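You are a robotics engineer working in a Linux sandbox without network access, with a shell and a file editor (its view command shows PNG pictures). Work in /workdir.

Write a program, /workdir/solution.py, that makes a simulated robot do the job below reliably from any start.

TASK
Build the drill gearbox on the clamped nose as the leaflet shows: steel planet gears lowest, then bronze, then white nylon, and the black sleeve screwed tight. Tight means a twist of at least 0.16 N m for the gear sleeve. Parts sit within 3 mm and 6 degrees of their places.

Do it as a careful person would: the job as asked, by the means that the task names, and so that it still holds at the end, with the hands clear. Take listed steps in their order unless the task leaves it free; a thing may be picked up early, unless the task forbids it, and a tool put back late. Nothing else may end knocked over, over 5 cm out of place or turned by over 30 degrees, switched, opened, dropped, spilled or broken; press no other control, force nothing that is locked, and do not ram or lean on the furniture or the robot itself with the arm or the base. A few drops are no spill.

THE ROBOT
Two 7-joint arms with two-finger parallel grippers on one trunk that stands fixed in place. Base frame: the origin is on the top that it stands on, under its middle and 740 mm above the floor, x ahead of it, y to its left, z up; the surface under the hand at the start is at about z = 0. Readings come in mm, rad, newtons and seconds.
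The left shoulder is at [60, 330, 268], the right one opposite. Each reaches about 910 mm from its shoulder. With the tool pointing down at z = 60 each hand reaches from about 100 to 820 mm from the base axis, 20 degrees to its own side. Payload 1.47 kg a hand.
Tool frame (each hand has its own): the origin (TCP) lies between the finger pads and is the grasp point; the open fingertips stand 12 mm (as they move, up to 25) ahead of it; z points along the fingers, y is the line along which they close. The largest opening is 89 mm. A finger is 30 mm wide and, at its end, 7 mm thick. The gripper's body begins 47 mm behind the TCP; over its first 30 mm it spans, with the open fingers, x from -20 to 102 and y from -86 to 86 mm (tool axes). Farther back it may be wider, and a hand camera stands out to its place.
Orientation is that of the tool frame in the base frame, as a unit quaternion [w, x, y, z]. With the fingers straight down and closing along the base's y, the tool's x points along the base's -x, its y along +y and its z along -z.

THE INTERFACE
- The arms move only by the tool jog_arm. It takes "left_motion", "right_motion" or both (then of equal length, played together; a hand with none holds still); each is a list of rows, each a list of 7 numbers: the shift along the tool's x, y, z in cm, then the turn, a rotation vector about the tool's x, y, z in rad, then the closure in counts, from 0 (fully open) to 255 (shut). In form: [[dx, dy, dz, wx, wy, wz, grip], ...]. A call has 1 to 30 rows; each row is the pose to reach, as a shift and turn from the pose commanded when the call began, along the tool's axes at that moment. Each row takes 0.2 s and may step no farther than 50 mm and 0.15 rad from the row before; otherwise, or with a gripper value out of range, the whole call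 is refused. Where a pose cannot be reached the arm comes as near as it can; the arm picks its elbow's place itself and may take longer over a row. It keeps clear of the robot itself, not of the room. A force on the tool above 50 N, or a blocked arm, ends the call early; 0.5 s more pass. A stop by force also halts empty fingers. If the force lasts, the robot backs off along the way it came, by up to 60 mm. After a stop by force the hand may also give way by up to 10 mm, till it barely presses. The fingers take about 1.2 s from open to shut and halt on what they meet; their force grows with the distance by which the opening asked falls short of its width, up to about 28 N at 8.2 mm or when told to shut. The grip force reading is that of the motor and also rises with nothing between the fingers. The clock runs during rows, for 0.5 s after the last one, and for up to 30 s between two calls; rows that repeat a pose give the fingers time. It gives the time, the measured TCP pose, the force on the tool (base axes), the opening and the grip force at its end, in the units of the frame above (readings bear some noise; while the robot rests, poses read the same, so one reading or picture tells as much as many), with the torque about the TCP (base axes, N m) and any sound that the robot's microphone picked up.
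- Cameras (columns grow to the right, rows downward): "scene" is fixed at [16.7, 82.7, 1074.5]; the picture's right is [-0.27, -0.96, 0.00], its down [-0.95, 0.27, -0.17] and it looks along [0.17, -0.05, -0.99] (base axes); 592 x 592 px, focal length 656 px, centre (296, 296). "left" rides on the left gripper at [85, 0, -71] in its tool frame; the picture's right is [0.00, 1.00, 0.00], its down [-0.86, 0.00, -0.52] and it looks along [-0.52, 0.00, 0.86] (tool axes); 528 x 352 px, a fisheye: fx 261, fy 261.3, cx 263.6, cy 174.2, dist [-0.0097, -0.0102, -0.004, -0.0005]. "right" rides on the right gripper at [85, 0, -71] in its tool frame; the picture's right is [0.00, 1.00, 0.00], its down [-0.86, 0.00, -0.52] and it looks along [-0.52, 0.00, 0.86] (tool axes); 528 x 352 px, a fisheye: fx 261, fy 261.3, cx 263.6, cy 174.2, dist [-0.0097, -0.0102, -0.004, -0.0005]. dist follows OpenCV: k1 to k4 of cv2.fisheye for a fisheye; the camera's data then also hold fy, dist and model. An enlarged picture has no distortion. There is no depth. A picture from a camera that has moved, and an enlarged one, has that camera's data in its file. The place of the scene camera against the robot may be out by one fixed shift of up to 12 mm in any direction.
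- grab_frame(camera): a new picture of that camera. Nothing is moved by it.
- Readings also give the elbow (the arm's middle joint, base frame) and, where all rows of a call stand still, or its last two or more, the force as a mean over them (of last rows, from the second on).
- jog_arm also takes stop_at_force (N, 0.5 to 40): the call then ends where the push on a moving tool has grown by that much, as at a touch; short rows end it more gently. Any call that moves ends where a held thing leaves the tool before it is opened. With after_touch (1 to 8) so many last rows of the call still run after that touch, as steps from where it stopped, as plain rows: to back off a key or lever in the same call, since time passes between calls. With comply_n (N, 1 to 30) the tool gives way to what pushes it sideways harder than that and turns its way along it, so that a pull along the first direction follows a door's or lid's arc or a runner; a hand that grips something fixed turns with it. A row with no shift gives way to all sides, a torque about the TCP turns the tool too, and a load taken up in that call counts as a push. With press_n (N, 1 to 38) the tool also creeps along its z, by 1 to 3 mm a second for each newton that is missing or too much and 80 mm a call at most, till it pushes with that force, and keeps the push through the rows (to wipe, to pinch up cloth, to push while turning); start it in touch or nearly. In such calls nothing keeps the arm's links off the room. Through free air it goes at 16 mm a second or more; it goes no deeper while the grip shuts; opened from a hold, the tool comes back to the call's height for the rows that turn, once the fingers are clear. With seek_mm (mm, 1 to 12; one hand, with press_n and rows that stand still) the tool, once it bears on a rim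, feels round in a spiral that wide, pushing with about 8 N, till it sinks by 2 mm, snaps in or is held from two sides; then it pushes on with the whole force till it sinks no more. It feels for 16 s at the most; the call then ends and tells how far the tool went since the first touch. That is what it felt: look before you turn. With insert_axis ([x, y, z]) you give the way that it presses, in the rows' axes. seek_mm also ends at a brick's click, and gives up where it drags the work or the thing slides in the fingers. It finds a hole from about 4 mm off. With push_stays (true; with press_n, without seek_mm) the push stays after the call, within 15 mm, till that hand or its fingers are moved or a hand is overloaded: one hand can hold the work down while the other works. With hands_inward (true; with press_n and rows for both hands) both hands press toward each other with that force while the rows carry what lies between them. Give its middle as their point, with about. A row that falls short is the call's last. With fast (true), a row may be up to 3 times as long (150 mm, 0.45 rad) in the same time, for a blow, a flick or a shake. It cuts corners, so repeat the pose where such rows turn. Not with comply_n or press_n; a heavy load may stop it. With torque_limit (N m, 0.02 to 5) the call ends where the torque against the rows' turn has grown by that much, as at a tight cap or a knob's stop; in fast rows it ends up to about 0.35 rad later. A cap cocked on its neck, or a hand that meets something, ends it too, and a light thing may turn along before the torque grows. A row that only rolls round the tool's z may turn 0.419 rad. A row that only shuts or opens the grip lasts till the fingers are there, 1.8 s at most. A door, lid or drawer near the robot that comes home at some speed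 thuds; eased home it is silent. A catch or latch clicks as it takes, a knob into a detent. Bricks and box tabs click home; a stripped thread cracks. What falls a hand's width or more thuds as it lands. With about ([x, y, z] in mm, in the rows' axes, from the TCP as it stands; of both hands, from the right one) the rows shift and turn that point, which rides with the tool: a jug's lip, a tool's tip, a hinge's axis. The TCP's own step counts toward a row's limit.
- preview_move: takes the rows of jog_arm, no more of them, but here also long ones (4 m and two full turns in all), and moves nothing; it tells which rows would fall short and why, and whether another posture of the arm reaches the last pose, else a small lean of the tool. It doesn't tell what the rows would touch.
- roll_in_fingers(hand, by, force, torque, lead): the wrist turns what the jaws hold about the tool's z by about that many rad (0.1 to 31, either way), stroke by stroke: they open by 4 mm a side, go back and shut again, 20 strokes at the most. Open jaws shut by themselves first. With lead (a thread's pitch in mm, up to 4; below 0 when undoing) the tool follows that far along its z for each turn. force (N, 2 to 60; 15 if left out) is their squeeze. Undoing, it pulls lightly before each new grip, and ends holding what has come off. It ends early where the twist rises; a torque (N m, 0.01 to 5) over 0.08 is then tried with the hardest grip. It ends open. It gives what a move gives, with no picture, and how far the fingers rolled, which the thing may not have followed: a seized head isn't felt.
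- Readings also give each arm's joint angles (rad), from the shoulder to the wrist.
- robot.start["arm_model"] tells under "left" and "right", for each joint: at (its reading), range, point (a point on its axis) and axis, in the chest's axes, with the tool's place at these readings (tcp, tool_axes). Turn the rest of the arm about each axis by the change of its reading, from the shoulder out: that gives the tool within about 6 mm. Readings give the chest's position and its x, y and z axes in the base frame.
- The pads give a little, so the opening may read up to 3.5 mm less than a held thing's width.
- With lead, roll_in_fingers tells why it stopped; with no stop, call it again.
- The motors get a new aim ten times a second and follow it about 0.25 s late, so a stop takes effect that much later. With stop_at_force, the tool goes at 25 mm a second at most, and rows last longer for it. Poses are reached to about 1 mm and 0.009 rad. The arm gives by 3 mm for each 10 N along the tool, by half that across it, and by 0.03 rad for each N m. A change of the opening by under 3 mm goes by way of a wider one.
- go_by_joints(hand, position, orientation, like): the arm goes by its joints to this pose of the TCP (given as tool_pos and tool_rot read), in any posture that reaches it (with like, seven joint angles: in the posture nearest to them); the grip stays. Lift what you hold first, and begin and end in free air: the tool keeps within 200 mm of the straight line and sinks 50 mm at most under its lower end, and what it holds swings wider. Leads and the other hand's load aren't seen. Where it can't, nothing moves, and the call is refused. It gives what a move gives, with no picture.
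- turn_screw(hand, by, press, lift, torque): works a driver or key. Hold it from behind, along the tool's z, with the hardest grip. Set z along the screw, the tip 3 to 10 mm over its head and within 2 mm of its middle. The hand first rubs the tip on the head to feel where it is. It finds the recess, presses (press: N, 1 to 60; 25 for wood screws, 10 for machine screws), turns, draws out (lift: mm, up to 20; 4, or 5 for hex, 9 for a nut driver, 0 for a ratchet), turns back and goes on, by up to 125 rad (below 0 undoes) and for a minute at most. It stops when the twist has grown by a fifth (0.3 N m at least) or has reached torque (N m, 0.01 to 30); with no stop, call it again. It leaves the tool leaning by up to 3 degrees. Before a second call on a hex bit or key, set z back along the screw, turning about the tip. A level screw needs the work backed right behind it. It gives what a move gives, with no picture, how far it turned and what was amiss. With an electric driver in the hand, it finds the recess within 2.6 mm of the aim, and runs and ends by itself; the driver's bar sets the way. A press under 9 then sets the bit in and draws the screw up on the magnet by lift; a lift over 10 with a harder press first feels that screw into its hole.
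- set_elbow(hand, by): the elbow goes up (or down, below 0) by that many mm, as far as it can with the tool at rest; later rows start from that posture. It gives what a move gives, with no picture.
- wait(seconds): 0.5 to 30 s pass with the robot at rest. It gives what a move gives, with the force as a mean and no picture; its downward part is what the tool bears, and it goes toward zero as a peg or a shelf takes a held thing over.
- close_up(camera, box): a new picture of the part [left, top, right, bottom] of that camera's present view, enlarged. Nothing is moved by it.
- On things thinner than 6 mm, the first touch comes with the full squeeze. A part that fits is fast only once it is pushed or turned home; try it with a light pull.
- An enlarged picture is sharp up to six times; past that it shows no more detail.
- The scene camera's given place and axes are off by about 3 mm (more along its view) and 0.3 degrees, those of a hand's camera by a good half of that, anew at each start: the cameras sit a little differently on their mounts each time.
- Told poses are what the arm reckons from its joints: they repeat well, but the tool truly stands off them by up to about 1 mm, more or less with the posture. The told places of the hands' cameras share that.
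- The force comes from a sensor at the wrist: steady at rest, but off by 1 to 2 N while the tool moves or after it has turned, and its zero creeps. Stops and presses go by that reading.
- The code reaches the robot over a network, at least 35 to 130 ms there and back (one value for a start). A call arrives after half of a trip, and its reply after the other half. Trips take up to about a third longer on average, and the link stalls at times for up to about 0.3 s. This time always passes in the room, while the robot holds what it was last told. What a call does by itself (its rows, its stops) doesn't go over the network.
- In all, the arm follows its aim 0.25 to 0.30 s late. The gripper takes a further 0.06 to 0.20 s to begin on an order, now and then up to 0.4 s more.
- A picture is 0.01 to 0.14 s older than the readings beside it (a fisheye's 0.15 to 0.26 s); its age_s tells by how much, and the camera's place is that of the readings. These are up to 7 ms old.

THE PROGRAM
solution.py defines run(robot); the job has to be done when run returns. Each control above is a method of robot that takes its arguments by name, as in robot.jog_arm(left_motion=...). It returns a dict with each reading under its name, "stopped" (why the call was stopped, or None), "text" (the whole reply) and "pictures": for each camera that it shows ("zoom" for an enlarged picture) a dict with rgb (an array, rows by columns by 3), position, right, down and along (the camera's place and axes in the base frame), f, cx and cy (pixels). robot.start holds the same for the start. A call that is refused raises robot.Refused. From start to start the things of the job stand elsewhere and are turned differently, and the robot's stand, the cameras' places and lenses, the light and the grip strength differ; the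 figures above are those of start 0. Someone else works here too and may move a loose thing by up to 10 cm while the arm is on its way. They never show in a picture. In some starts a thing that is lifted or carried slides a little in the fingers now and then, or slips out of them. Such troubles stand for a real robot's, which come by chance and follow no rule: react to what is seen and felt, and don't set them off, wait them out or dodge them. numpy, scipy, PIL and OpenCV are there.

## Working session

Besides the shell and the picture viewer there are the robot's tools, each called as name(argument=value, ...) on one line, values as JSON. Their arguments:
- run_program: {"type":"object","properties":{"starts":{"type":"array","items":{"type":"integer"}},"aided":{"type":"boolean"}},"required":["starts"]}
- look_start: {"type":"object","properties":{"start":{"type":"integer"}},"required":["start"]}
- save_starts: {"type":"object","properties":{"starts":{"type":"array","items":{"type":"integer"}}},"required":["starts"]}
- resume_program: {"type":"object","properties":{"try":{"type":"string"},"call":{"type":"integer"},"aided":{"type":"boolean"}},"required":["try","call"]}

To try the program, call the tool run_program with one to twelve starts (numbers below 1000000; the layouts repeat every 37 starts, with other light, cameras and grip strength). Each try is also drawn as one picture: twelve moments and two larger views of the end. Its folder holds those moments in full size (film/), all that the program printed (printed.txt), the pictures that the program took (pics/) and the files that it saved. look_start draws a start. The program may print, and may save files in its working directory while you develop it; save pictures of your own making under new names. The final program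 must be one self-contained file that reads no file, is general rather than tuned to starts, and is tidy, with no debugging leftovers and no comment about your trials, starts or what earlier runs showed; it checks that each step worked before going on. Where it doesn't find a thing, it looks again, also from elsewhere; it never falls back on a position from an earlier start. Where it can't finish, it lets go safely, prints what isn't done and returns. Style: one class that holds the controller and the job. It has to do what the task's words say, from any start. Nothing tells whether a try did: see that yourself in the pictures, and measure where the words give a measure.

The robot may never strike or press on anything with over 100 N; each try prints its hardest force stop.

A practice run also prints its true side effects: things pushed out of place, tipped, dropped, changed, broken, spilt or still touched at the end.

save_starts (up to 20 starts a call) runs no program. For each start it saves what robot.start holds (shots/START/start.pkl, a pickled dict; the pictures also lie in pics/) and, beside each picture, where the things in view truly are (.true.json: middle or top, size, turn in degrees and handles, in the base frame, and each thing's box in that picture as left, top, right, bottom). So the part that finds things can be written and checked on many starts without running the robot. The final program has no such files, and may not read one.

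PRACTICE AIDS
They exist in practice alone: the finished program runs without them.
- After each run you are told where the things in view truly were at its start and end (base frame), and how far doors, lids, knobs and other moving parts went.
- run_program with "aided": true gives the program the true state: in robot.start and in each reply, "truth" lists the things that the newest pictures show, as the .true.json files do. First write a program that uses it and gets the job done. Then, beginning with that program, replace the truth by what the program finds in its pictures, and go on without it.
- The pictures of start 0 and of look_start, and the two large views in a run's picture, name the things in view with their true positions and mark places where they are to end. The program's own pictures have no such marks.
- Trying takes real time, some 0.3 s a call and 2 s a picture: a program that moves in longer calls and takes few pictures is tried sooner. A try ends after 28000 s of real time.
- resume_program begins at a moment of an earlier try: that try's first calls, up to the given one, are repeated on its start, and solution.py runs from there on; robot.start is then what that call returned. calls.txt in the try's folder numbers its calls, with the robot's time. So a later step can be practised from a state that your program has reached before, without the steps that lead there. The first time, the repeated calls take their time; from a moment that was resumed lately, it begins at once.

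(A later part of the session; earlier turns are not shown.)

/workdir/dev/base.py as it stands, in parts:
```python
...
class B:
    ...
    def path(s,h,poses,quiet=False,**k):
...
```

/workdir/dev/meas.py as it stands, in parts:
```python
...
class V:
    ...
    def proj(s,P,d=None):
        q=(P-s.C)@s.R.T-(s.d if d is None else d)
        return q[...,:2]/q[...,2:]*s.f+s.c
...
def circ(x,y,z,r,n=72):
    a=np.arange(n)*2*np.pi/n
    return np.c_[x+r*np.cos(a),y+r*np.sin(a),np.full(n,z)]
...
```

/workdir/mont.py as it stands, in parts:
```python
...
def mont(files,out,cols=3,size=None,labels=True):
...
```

View /tmp/a.png

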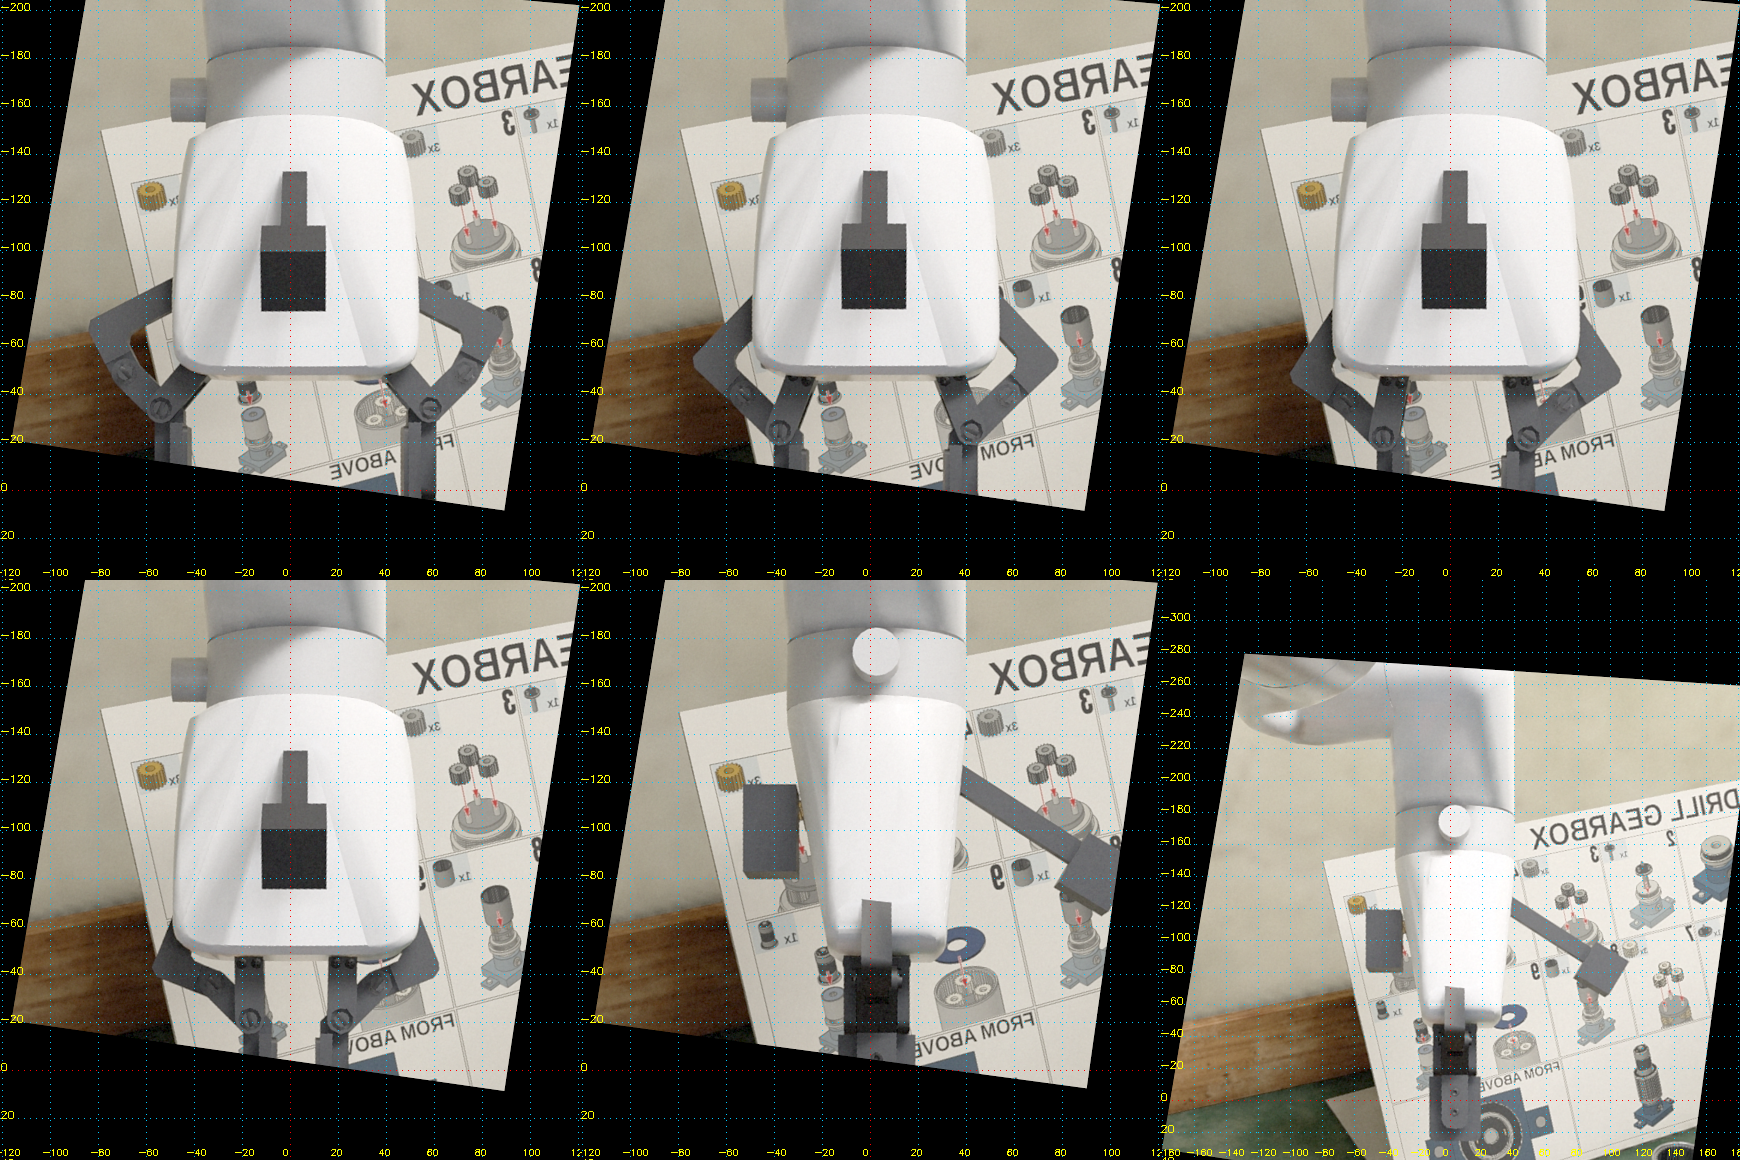

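```bash
cd /workdir; ls -la; cat dev/base.py; cat dev/meas.py; cat tools_truth.py; cat mont.py
```

```text
total 52
drwxr-xr-x  7 agent agent 4096 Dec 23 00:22 .
drwxr-xr-x 22 root  root  4096 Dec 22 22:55 ..
drwxr-xr-x  2 agent agent 4096 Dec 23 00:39 dev
-rw-r--r--  1 agent agent  853 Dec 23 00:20 mont.py
drwxr-xr-x  2 agent agent 4096 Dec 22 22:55 pics
drwxr-xr-x 14 agent agent 4096 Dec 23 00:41 runs
drwxr-xr-x 39 agent agent 4096 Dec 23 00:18 shots
-rw-r--r--  1 agent agent 5942 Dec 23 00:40 solution.py
drwxr-xr-x  3 agent agent 4096 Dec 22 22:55 start0
-rw-r--r--  1 agent agent  251 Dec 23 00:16 tools_show.py
-rw-r--r--  1 agent agent  660 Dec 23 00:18 tools_truth.py
import numpy as np, cv2, time, os, pickle
from scipy.spatial.transform import Rotation as Rot
np.set_printoptions(precision=2,suppress=True)
BASE={'left':np.array([60,330.]),'right':np.array([60,-330.])}
def wrap(a): return (a+np.pi)%(2*np.pi)-np.pi
def down(cam):
    c,s=np.cos(cam),np.sin(cam)
    return np.array([[c,s,0],[s,-c,0],[0,0,-1.]])
def az(h,p): return np.arctan2(p[1]-BASE[h][1],p[0]-BASE[h][0])
def counts(w): return float(np.clip(np.interp(w,[-0.8,8.1,18.9,36.6,54,72.2,88.8],[255,230,200,150,100,50,0]),0,255))
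class B:
    def __init__(s,robot,grip=None):
        s.robot=robot; s.r=robot.start; s.grip=grip or {'left':0,'right':0}; s.n=0
        s.logf=open('log.txt','w'); s.truth={}
    def log(s,*a):
        print(*a,file=s.logf); s.logf.flush()
    def call(s,name,**k):
        r=getattr(s.robot,name)(**k); s.n+=1
        if 'left_tool_pos' in r: s.r=r
        return r
    def pose(s,h):
        q=s.r[h+'_tool_rot']
        return np.array(s.r[h+'_tool_pos'],float),Rot.from_quat([q[1],q[2],q[3],q[0]]).as_matrix()
    def rep(s,h,t=''):
        r=s.r; p,R=s.pose(h)
        extra=[l for l in r['text'].split('\n') if not l.startswith(('left_','right_','clock','chest')) and 'joints allow' not in l]
        extra=[l.replace('the force on the tool changed by as much as was asked','TOUCH').replace('(right hand)','').replace('(left hand)','') for l in extra]
        s.log(s.n,t,p,'cam %.1f'%np.degrees(np.arctan2(R[1,0],R[0,0])),'F',r[h+'_wrist_force'],'T',r[h+'_wrist_torque'],'w',r[h+'_gripper_width'],r[h+'_finger_force'],extra or '')
    def path(s,h,poses,quiet=False,**k):
        while poses:
            p0,R0=s.pose(h); rows=[]
            for p,R in poses[:22]:
                rows.append([*map(float,R0.T@(p-p0)/10),*map(float,Rot.from_matrix(R0.T@R).as_rotvec()),s.grip[h]])
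            poses=poses[22:]
            r=s.call('jog_arm',**{h+'_motion':rows},**k)
            if r['stopped']: break
        if not quiet or r['stopped']: s.rep(h,'path')
        return r
    def move(s,h,p,R=None,step=40,hold=0,**k):
        p0,R0=s.pose(h); R=R0 if R is None else R; p=np.array(p,float)
        w=Rot.from_matrix(R0.T@R).as_rotvec()
        n=int(max(1,np.ceil(np.linalg.norm(p-p0)/step),np.ceil(np.linalg.norm(w)/0.13)))
        P=[(p0+(p-p0)*i/n,R0@Rot.from_rotvec(w*i/n).as_matrix()) for i in range(1,n+1)]
        return s.path(h,P+P[-1:]*hold,**k)
    def travel(s,h,p,cam,z=170):
        p0,R0=s.pose(h); p=np.array(p,float)
        r0=wrap(np.arctan2(R0[1,0],R0[0,0])-az(h,p0)); r1=wrap(cam-az(h,p))
        z=max(z,p[2]); a=np.array([*p0[:2],z]); b=np.array([*p[:2],z]); P=[]
        def seg(a,b,ra,rb):
            n=int(max(1,np.ceil(np.linalg.norm(b-a)/40),np.ceil((abs(rb-ra)+abs(az(h,a)-az(h,b))*1.3)/0.125)))
            for i in range(1,n+1):
                q=a+(b-a)*i/n; P.append((q,down(az(h,q)+ra+(rb-ra)*i/n)))
        seg(p0,a,r0,r0); seg(a,b,r0,r1); seg(b,p,r1,r1)
        return s.path(h,P+P[-1:])
    def set_grip(s,h,g):
        s.grip[h]=g
        r=s.call('jog_arm',**{h+'_motion':[[0,0,0,0,0,0,g]]}); s.rep(h,'grip')
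        return r
    def rel(s,h,d,turn=0,n=1,hold=0,**k):
        p,R=s.pose(h); d=R.T@np.array(d,float)/10
        rows=[[*map(float,d*i/n),0,0,turn*i/n,s.grip[h]] for i in range(1,n+1)]
        r=s.call('jog_arm',**{h+'_motion':rows+rows[-1:]*hold},**k); s.rep(h,'rel')
        return r
    def settle(s,h,p,R,tol=0.3):
        for i in range(6):
            q,_=s.pose(h); e=np.array(p)-q
            if np.hypot(*e[:2])<tol: break
            s.move(h,q+e*0.7,R,hold=1,quiet=True)
        s.rep(h,'settled')
    def frame(s,c):
        return s.call('grab_frame',camera=c)['pictures'][c]
    def zoom(s,c,box):
        r=s.call('close_up',camera=c,box=[float(b) for b in box])
        if 'truth' in r: s.truth=r['truth']
        return r['pictures']['zoom']
    def fishpix(s,h,P):
        p,R=s.pose(h); d=R.T@(np.array(P,float)-p)-np.array([85,0,-71.])
        v=np.array([d[1],d@[-0.8566,0,-0.5159],d@[-0.5159,0,0.8566]])
        r=np.hypot(v[0],v[1]); th=np.arctan2(r,v[2])
        return np.array([263.6,174.2])+261*th*v[:2]/max(r,1e-9)
    def look(s,h,P,half=44):
        u,v=s.fishpix(h,P)
        return s.zoom(h,[u-half,v-half,u+half,v+half])
import numpy as np,cv2,json,glob
from scipy.optimize import least_squares
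from scipy.spatial.transform import Rotation as Rot
class V:
    def __init__(s,f):
        j=json.load(open(f.replace('.png','.json'))); s.bgr=cv2.imread(f); s.name=f
        s.C=np.array(j['position']); s.R=np.array([j['right'],j['down'],j['along']]); s.f=j['f']; s.c=np.array([j['cx'],j['cy']])-0.5
        s.img=cv2.GaussianBlur(s.bgr.astype(np.float32),(0,0),1.0); s.d=np.zeros(3)
    def proj(s,P,d=None):
        q=(P-s.C)@s.R.T-(s.d if d is None else d)
        return q[...,:2]/q[...,2:]*s.f+s.c
    def search(s,uv,n,reach):
        t=np.arange(-reach-1,reach+1.01,0.5)
        m=(uv[:,None]+n[:,None]*t[None,:,None]).astype(np.float32)
        I=cv2.remap(s.img,m[...,0],m[...,1],cv2.INTER_LINEAR,borderMode=cv2.BORDER_REPLICATE)
        g=np.linalg.norm(I[:,2:]-I[:,:-2],axis=2); t=t[1:-1]
        k=np.argmax(g[:,1:-1],1)+1; i=np.arange(len(k))
        a,b,c=g[i,k-1],g[i,k],g[i,k+1]
        off=t[k]+0.5*np.clip(0.5*(a-c)/np.minimum(a-2*b+c,-1e-6),-1,1)
        ok=(b>3)&(uv.min(1)>reach)&(uv[:,0]<s.img.shape[1]-reach)&(uv[:,1]<s.img.shape[0]-reach)
        return uv+n*off[:,None],ok
def circ(x,y,z,r,n=72):
    a=np.arange(n)*2*np.pi/n
    return np.c_[x+r*np.cos(a),y+r*np.sin(a),np.full(n,z)]
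def normals(uv):
    t=np.roll(uv,-1,0)-np.roll(uv,1,0); t/=np.linalg.norm(t,axis=1,keepdims=True)
    return np.c_[t[:,1],-t[:,0]]
def fit(views,model,x0,reaches=(20,12,6,3,2),prior=None):
    """model(x)->(list of circles, cam offset or None)"""
    x=np.array(x0,float)
    for reach in reaches:
        cs,d=model(x); obs=[]
        for v in views:
            for k,c in enumerate(cs):
                uv=v.proj(circ(*c),d); n=normals(uv); q,ok=v.search(uv,n,reach); obs.append((v,k,q,n,ok))
        def res(x):
            cs,d=model(x)
            r=[(((v.proj(circ(*cs[k]),d)-q)*n).sum(1))[ok] for v,k,q,n,ok in obs]
            return np.concatenate(r+([prior(x)] if prior else []))
        o=least_squares(res,x,loss='cauchy',f_scale=max(0.5,reach/5)); x=o.x
    return x,np.median(abs(o.fun))
def draw(v,cs,d=None,s=2):
    im=cv2.resize(v.bgr,None,fx=s,fy=s,interpolation=cv2.INTER_CUBIC)
    for c in cs:
        for p in (v.proj(circ(*c,90),d)+0.5)*s: cv2.circle(im,(int(p[0]),int(p[1])),1,(0,0,255),-1)
    return im
import json,glob,numpy as np
def truth(i):
    out=[]
    for f in sorted(glob.glob(f'/workdir/shots/{i}/pics/*.true.json')):
        for t in json.load(open(f))['things']:
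            if not any(o['name']==t['name'] and o['centre']==t['centre'] for o in out): out.append(t)
    return out
if __name__=='__main__':
  for i in range(37):
    T=truth(i)
    print('==',i,len(T))
    for t in T:
        if 'planet gear' in t['name'] and t['tilt']==0 and t['centre'][2]==5: continue
        print('   ',t['name'],t['centre'],'yaw',t['yaw'],'tilt',t['tilt'],t['foot_top_z'],[k for k in t if k not in('name','centre','size','yaw','tilt','foot_top_z','box')] or '')
import cv2,numpy as np,sys
def mont(files,out,cols=3,size=None,labels=True):
    ims=[cv2.imread(f) if isinstance(f,str) else f for f in files]
    if size: ims=[cv2.resize(i,(int(i.shape[1]*size/max(i.shape[:2])),int(i.shape[0]*size/max(i.shape[:2]))),interpolation=cv2.INTER_AREA) for i in ims]
    h=max(i.shape[0] for i in ims); w=max(i.shape[1] for i in ims)
    rows=(len(ims)+cols-1)//cols
    M=np.zeros((rows*h,cols*w,3),np.uint8)
    for k,i in enumerate(ims):
        i=i.copy()
        if labels and isinstance(files[k],str): cv2.putText(i,'/'.join(files[k].split('/')[-3:]).replace('/pics','').replace('.png',''),(3,14),0,0.45,(0,255,255),1)
        M[k//cols*h:k//cols*h+i.shape[0],k%cols*w:k%cols*w+i.shape[1]]=i
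    cv2.imwrite(out,M)
if __name__=='__main__':
    mont(sys.argv[4:],sys.argv[1],int(sys.argv[2]),int(sys.argv[3]) or None)
```

```bash
cd /workdir; ls runs start0 start0/pics pics dev shots/0 shots/0/pics; cat dev/e7.py; cat dev/e5.py dev/e6.py 2>/dev/null | head -120
```

```text
dev:
base.py
e1.py
e2.py
e3.py
e4.py
e5.py
e6.py
e7.py
meas.py

pics:

runs:
003_start10
004_start10
004_start17
004_start2
005_start0
006_start0
007_start0
008_start0
009_start0
010_start0
011_start0
012_start10

shots/0:
pics
start.pkl

shots/0/pics:
000_left.json
000_left.png
000_left.true.json
000_right.json
000_right.png
000_right.true.json
000_scene.json
000_scene.png
000_scene.true.json

start0:
pics

start0/pics:
000_left.json
000_left.png
000_right.json
000_right.png
000_scene.json
000_scene.png
def run(robot):
    b=B(robot)
    sc=robot.start['pictures']['scene']
    b.travel('left',[330,450,300],np.radians(180),z=300)
    h='right'
    P=np.array([300,-60,230.])
    b.travel(h,P,np.radians(200),z=300)
    def snap(half):
        p,R=b.pose(h); c=p-R[:,2]*(50 if half<80 else 110)
        d=c-sc['position']; u=sc['cx']+sc['f']*(d@sc['right'])/(d@sc['along']); v=sc['cy']+sc['f']*(d@sc['down'])/(d@sc['along'])
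        z=b.zoom('scene',[u-half,v-half,u+half,v+half]); pickle.dump((z,p,R,b.r[h+'_gripper_width']),open(f'g{b.n}.pkl','wb'))
    x=sc['position']-P; x/=np.linalg.norm(x); z=np.array([0,0,-1.]); z-=x*(z@x); z/=np.linalg.norm(z)
    R=np.c_[x,np.cross(z,x),z]
    b.move(h,P,R,hold=3)
    for w in (88.8,57,38,16):
        b.set_grip(h,counts(w)); snap(95)
    b.move(h,P,R@Rot.from_euler('z',90,degrees=True).as_matrix(),hold=3)
    snap(95); snap(150)
    b.move(h,P,down(np.radians(110)))
    b.travel(h,[330,-300,200],0,z=250)
    t=time.time()
    for r in (70,90,110,130,150,170):
      for a in (0,60):
        out=''
        for rel in range(-160,161,40):
            p0,R0=b.pose(h); q=np.array([60+r*np.cos(np.radians(a)),-330+r*np.sin(np.radians(a)),27]); R=down(np.radians(a+rel))
            q1=np.array([60+250*np.cos(np.radians(a)),-330+250*np.sin(np.radians(a)),130])
            rows=[[*(R0.T@(k-p0)/10),0,0,-np.radians(a+rel),counts(20)] for k in (q1,np.array([*q[:2],130]),q)]
            t_=b.call('preview_move',right_motion=[[float(v) for v in row] for row in rows])['text']
            out+='.' if 'short' not in t_ else ('j' if 'no clear posture' not in t_ else 'X')
            if rel==0: keep=t_
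        b.log(r,a,out,keep)
    b.log(time.time()-t)
def run(robot):
    b=B(robot,{'left':0,'right':255})
    h='right'
    N=np.array([219.4,-18.5,62.])
    b.rel(h,[0,0,-12],n=8,comply_n=1,stop_at_force=8)
    b.look(h,N,70)
    b.rel(h,[0,0,-35],n=12,comply_n=1,stop_at_force=8)
    b.look(h,N,60)
    b.rel(h,[0,0,0],n=6,press_n=10)
    b.look(h,N,60)
    b.set_grip(h,counts(50))
    b.look(h,N,60)
    b.rel(h,[0,0,30])
    b.look(h,N,50)
    b.log([t for t in b.truth if 'spindle' in t['name']])
def run(robot):
    b=B(robot,{'left':0,'right':counts(50)})
    h='right'
    N=np.array([219.4,-18.5,62.])
    G=[[284,111],[290,186],[324,166]]
    for k,g in enumerate(G):
        a=np.radians(-41.4+120*k); pin=np.array([*(N[:2]+13.1*np.array([np.cos(a),np.sin(a)])),75])
        off=8 if k!=1 else -8
        camp=a+np.pi if off>0 else a
        g=np.array([*g,9.])+[-0.6,1.5,0]
        cam=np.radians([60,100,40][k]); R=down(cam)
        b.grip[h]=counts(22)
        b.travel(h,g-R[:,0]*off+[0,0,50],cam,z=140)
        b.settle(h,g-R[:,0]*off+[0,0,50],R); b.call('wait',seconds=0.5)
        b.look(h,g)
        b.move(h,g-R[:,0]*off+[0,0,19.5],R,step=10,hold=2)
        b.set_grip(h,255); b.call('wait',seconds=0.5)
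        b.look(h,g)
        R=down(camp)
        p=pin-R[:,0]*off+[0,0,28.5+8]
        b.travel(h,p,camp,z=140); b.settle(h,p,R); b.call('wait',seconds=0.5)
        b.look(h,pin+[0,0,8],50)
        b.move(h,p-[0,0,19],R,step=1.5,stop_at_force=2); b.call('wait',seconds=0.5)
        b.look(h,pin,50)
        b.set_grip(h,counts(17))
        b.rel(h,[0,0,25],n=3,hold=2)
        b.look(h,N+[0,0,10],50)
        b.log([t for t in b.truth if t['centre'][2]>45])
```

View /workdir/start0/pics/000_scene.png

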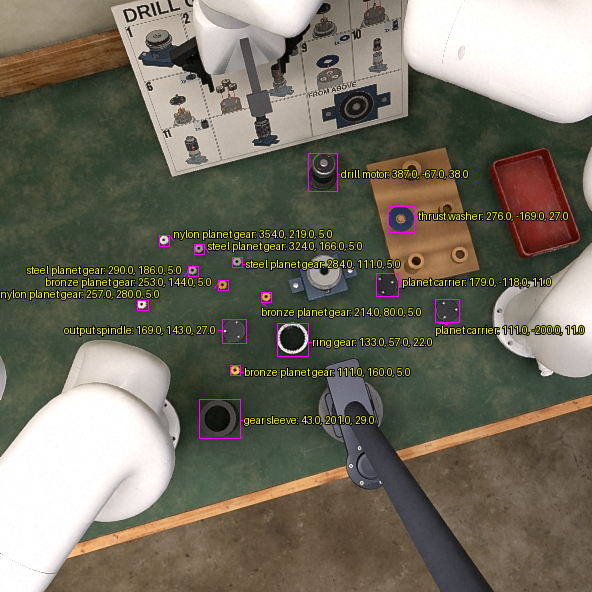

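```bash
cd /workdir; python3 -c "
import pickle,numpy as np
for i in (0,14):
    s=pickle.load(open(f'shots/{i}/start.pkl','rb'))
    print([k for k in s])
    m=s['arm_model']
    print([k for k in m])
    for h in m:
        if h in ('right',) or i==0: print(h,m[h])
    print({k:v for k,v in s['pictures']['right'].items() if k!='rgb'})
    print(s['chest position'],s['chest axes'])
"; cat runs/012_start10/log.txt | tail -14 | cut -c1-700
```

```text
['stopped', 'text', 'clock', 'left_tool_pos', 'left_tool_rot', 'left_wrist_force', 'left_wrist_torque', 'left_gripper_width', 'left_finger_force', 'left_joint angles', 'left_elbow', 'right_tool_pos', 'right_tool_rot', 'right_wrist_force', 'right_wrist_torque', 'right_gripper_width', 'right_finger_force', 'right_joint angles', 'right_elbow', 'chest position', 'chest axes', 'pictures', 'arm_model']
['left', 'right']
left {'at': [-0.9985, -0.41521, 0.30456, 2.01341, 0.12113, 1.52646, 2.41815], 'range': [[-3.05433, 3.05433], [-2.02458, 2.05949], [-3.05433, 3.05433], [-0.05236, 3.15905], [-3.05433, 3.05433], [-1.65806, 3.10669], [-3.05433, 3.05433]], 'point': [[60.0, 330.0, 0.0], [60.0, 330.0, 0.0], [-4.0, 230.6, 268.1], [34.0, 260.6, 288.3], [299.2, 482.4, 350.1], [299.2, 482.4, 350.1], [356.1, 532.8, 253.1]], 'axis': [[0.0, 0.0, -1.0], [-0.8407, 0.5416, 0.0], [0.2185, 0.3392, -0.915], [-0.6534, 0.7473, 0.121], [-0.7485, -0.6616, 0.0441], [-0.6623, 0.7493, 0.0002], [0.0, -0.0003, 1.0]], 'slides': [False, False, False, False, False, False, False], 'tcp': [356.1, 532.8, 103.3], 'tool_axes': [[-1.0, -0.0003, 0.0], [-0.0003, 1.0, 0.0003], [0.0, 0.0003, -1.0]]}
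right {'at': [0.57491, 0.20752, 0.17191, 1.61844, -0.0363, 1.31895, -2.38936], 'range': [[-3.05433, 3.05433], [-2.02458, 2.05949], [-3.05433, 3.05433], [-0.05236, 3.15905], [-3.05433, 3.05433], [-1.65806, 3.10669], [-3.05433, 3.05433]], 'point': [[60.0, -330.0, 0.0], [60.0, -330.0, 0.0], [110.6, -297.2, 286.8], [148.2, -262.1, 276.1], [406.5, -24.4, 265.7], [406.5, -24.4, 265.7], [461.9, 27.6, 168.7]], 'axis': [[0.0, 0.0, 1.0], [-0.5437, 0.8393, 0.0], [0.1729, 0.112, 0.9786], [-0.6762, 0.7359, 0.0352], [0.7071, 0.6617, -0.2493], [-0.6832, 0.7302, 0.0001], [-0.0001, 0.0, -1.0]], 'slides': [False, False, False, False, False, False, False], 'tcp': [461.9, 27.6, 18.9], 'tool_axes': [[-1.0, 0.0001, 0.0001], [0.0001, 1.0, 0.0], [-0.0001, 0.0, -1.0]]}
{'position': array([376.5,  29.1, 357.1]), 'right': array([ 7.e-04,  1.e+00, -2.e-04]), 'down': array([ 8.567e-01, -5.000e-04,  5.159e-01]), 'along': array([ 5.159e-01, -5.000e-04, -8.567e-01]), 'f': 261.0, 'cx': 263.6, 'cy': 174.2, 'fy': 261.3, 'dist': array([-0.0097, -0.0102, -0.004 , -0.0005]), 'model': 'fisheye', 'age_s': 0.224}
[0.1, -0.1, 268.1] [[1.0, 0.0, 0.0], [0.0, 1.0, 0.0], [0.0, 0.0, 1.0]]
['stopped', 'text', 'clock', 'left_tool_pos', 'left_tool_rot', 'left_wrist_force', 'left_wrist_torque', 'left_gripper_width', 'left_finger_force', 'left_joint angles', 'left_elbow', 'right_tool_pos', 'right_tool_rot', 'right_wrist_force', 'right_wrist_torque', 'right_gripper_width', 'right_finger_force', 'right_joint angles', 'right_elbow', 'chest position', 'chest axes', 'pictures', 'arm_model']
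['left', 'right']
right {'at': [-1.04091, -0.45501, 0.48206, 2.16316, 0.20839, 1.39103, 2.50245], 'range': [[-3.05433, 3.05433], [-2.02458, 2.05949], [-3.05433, 3.05433], [-0.05236, 3.15905], [-3.05433, 3.05433], [-1.65806, 3.10669], [-3.05433, 3.05433]], 'point': [[60.0, -330.0, 0.0], [60.0, -330.0, 0.0], [-5.1, -218.9, 263.2], [37.0, -242.6, 283.7], [327.9, -438.9, 297.2], [327.9, -438.9, 297.2], [388.9, -484.2, 200.2]], 'axis': [[0.0, 0.0, 1.0], [0.8628, 0.5055, 0.0], [-0.2222, 0.3792, 0.8982], [0.554, 0.8072, -0.2038], [0.7897, -0.587, -0.1784], [0.5965, 0.8026, -0.0002], [0.0003, -0.0004, -1.0]], 'slides': [False, False, False, False, False, False, False], 'tcp': [389.0, -484.3, 50.4], 'tool_axes': [[-1.0, 0.0, -0.0003], [0.0, 1.0, -0.0004], [0.0003, -0.0004, -1.0]]}
{'position': array([ 304. , -482.8,  388.4]), 'right': array([-0.e+00,  1.e+00,  1.e-04]), 'down': array([ 8.556e-01, -1.000e-04,  5.176e-01]), 'along': array([ 0.5176,  0.    , -0.8556]), 'f': 261.0, 'cx': 263.6, 'cy': 174.2, 'fy': 261.3, 'dist': array([-0.0097, -0.0102, -0.004 , -0.0005]), 'model': 'fisheye', 'age_s': 0.233}
[-0.0, 0.0, 268.1] [[1.0, 0.0, 0.0], [0.0, 1.0, 0.0], [0.0, 0.0, 1.0]]
16 path [ 329.3 -300.1  199.2] cam 0.0 F [1.9, -0.9, 1.3] T [0.18, 0.29, 0.01] w 16.0 0.1 
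70 0 XXXXXXXXX right hand would fall short: row 2, 3 (row 2: the arm would meet the robot's body; short by 73.0 mm and 0.0 rad; no clear posture reaches the last pose from here)
70 60 XXXXXXXXX right hand would fall short: row 2, 3 (row 2: the arm would meet the robot's body; short by 73.0 mm and 0.0 rad; no clear posture reaches the last pose from here)
90 0 XXXXXXXXX right hand would fall short: row 2, 3 (row 2: the arm would meet the robot's body; short by 39.0 mm and 0.0 rad; no clear posture reaches the last pose from here)
90 60 XXXXXXXXX right hand would fall short: row 2, 3 (row 2: the arm would meet the robot's body; short by 39.0 mm and 0.0 rad; no clear posture reaches the last pose from here; it does with the tool turned by [-0.506, -0.14, 0.0] rad about the base axes)
110 0 XXXXXXXXX right hand would fall short: row 2, 3 (row 2: the arm would meet the robot's body; short by 34.0 mm and 0.0 rad; no clear posture reaches the last pose from here; it does with the tool turned by [0.0, 0.262, 0.0] rad about the base axes)
110 60 XXXXXXXXX right hand would fall short: row 2, 3 (row 2: the arm would meet the robot's body; short by 34.0 mm and 0.0 rad; no clear posture reaches the last pose from here; it does with the tool turned by [-0.244, -0.07, 0.0] rad about the base axes)
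130 0 XXXjjjXXX right hand would fall short: row 3 (row 3: joint 2, 4 at its end (1 is at the shoulder); short by 81.0 mm and 0.0 rad; another posture of the arm reaches the last pose)
130 60 XjXjjjXjX right hand would fall short: row 3 (row 3: joint 2, 4 at its end (1 is at the shoulder); short by 82.0 mm and 0.0 rad; another posture of the arm reaches the last pose)
150 0 XjjjjjjjX right hand would fall short: row 3 (row 3: joint 2, 4 at its end (1 is at the shoulder); short by 56.0 mm and 0.0 rad; another posture of the arm reaches the last pose)
150 60 XjjjjjjjX right hand would fall short: row 3 (row 3: joint 2, 4 at its end (1 is at the shoulder); short by 57.0 mm and 0.0 rad; another posture of the arm reaches the last pose)
170 0 XjjjjjjjX right hand would fall short: row 3 (row 3: joint 4 at its end (1 is at the shoulder); short by 12.0 mm and 0.0 rad; another posture of the arm reaches the last pose)
170 60 jjjjjjjjj right hand would fall short: row 3 (row 3: joint 4 at its end (1 is at the shoulder); short by 12.0 mm and 0.0 rad; another posture of the arm reaches the last pose)
45.06164050102234
```

```bash
cd /workdir; python3 mont.py /tmp/m.png 4 480 $(for i in 3 6 12 14 17 20 23 27; do echo shots/$i/pics/000_scene.png; done)
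```

```text
(no output)
```

View /tmp/m.png

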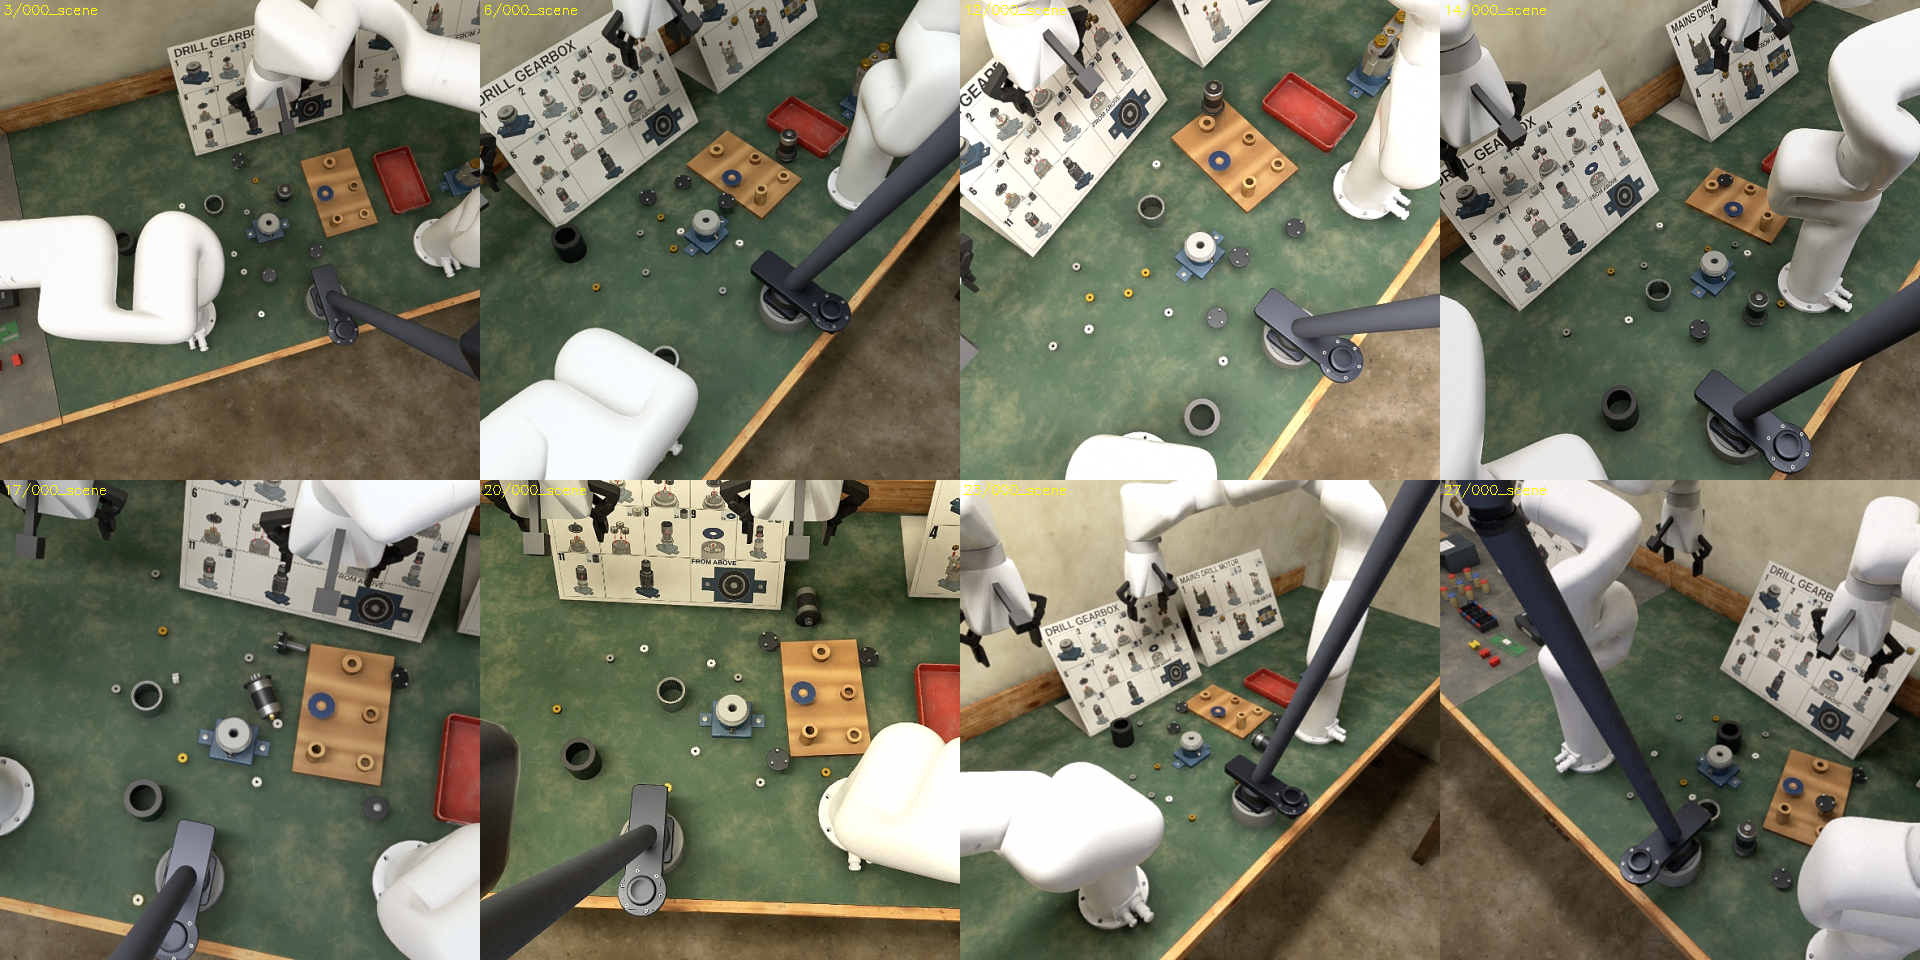

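```bash
cd /workdir; cat > dev/mast.py <<'E'
import sys; sys.path.insert(0,'/workdir'); sys.path.insert(0,'/workdir/dev')
from meas import *
from mont import mont
ims=[]
def box(lo,hi):
    P=[]
    for a in range(3):
        for u in (0,1):
            for w in (0,1):
                for t in np.linspace(0,1,25):
                    k=[0,0,0]; k[a]=t; k[(a+1)%3]=u; k[(a+2)%3]=w
                    P.append(np.array(lo)+np.array(k)*(np.array(hi)-lo))
    return np.array(P)
for i in (12,20,23,27,14,6):
    v=V(f'shots/{i}/pics/000_scene.png'); s=3
    im=cv2.resize(v.bgr,None,fx=s,fy=s,interpolation=cv2.INTER_CUBIC)
    for P,col in ((circ(0,0,0,45),(0,0,255)),(circ(0,0,25,45),(0,0,255)),(box([-40,-22,85],[85,22,100]),(0,255,255)),(circ(-45,0,100,31),(0,255,255))):
        for p in (v.proj(P)+.5)*s: cv2.circle(im,(int(p[0]),int(p[1])),1,col,-1)
    c=((v.proj(np.array([0,0,60.]))+.5)*s).astype(int)+300
    im=cv2.copyMakeBorder(im,300,300,300,300,0)
    ims.append(im[c[1]-250:c[1]+250,c[0]-250:c[0]+250]); print(i,v.C)
mont(ims,'/tmp/m.png',3)
E
python3 dev/mast.py
```

```text
12 [8.000e-01 2.551e+02 9.805e+02]
20 [-141.4 -107.5  956.7]
23 [-313.3  463.6  712.5]
27 [-313.1 -316.4  848.5]
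14 [-106.5  263.7  838.3]
6 [-169.2  386.8  876.1]
```

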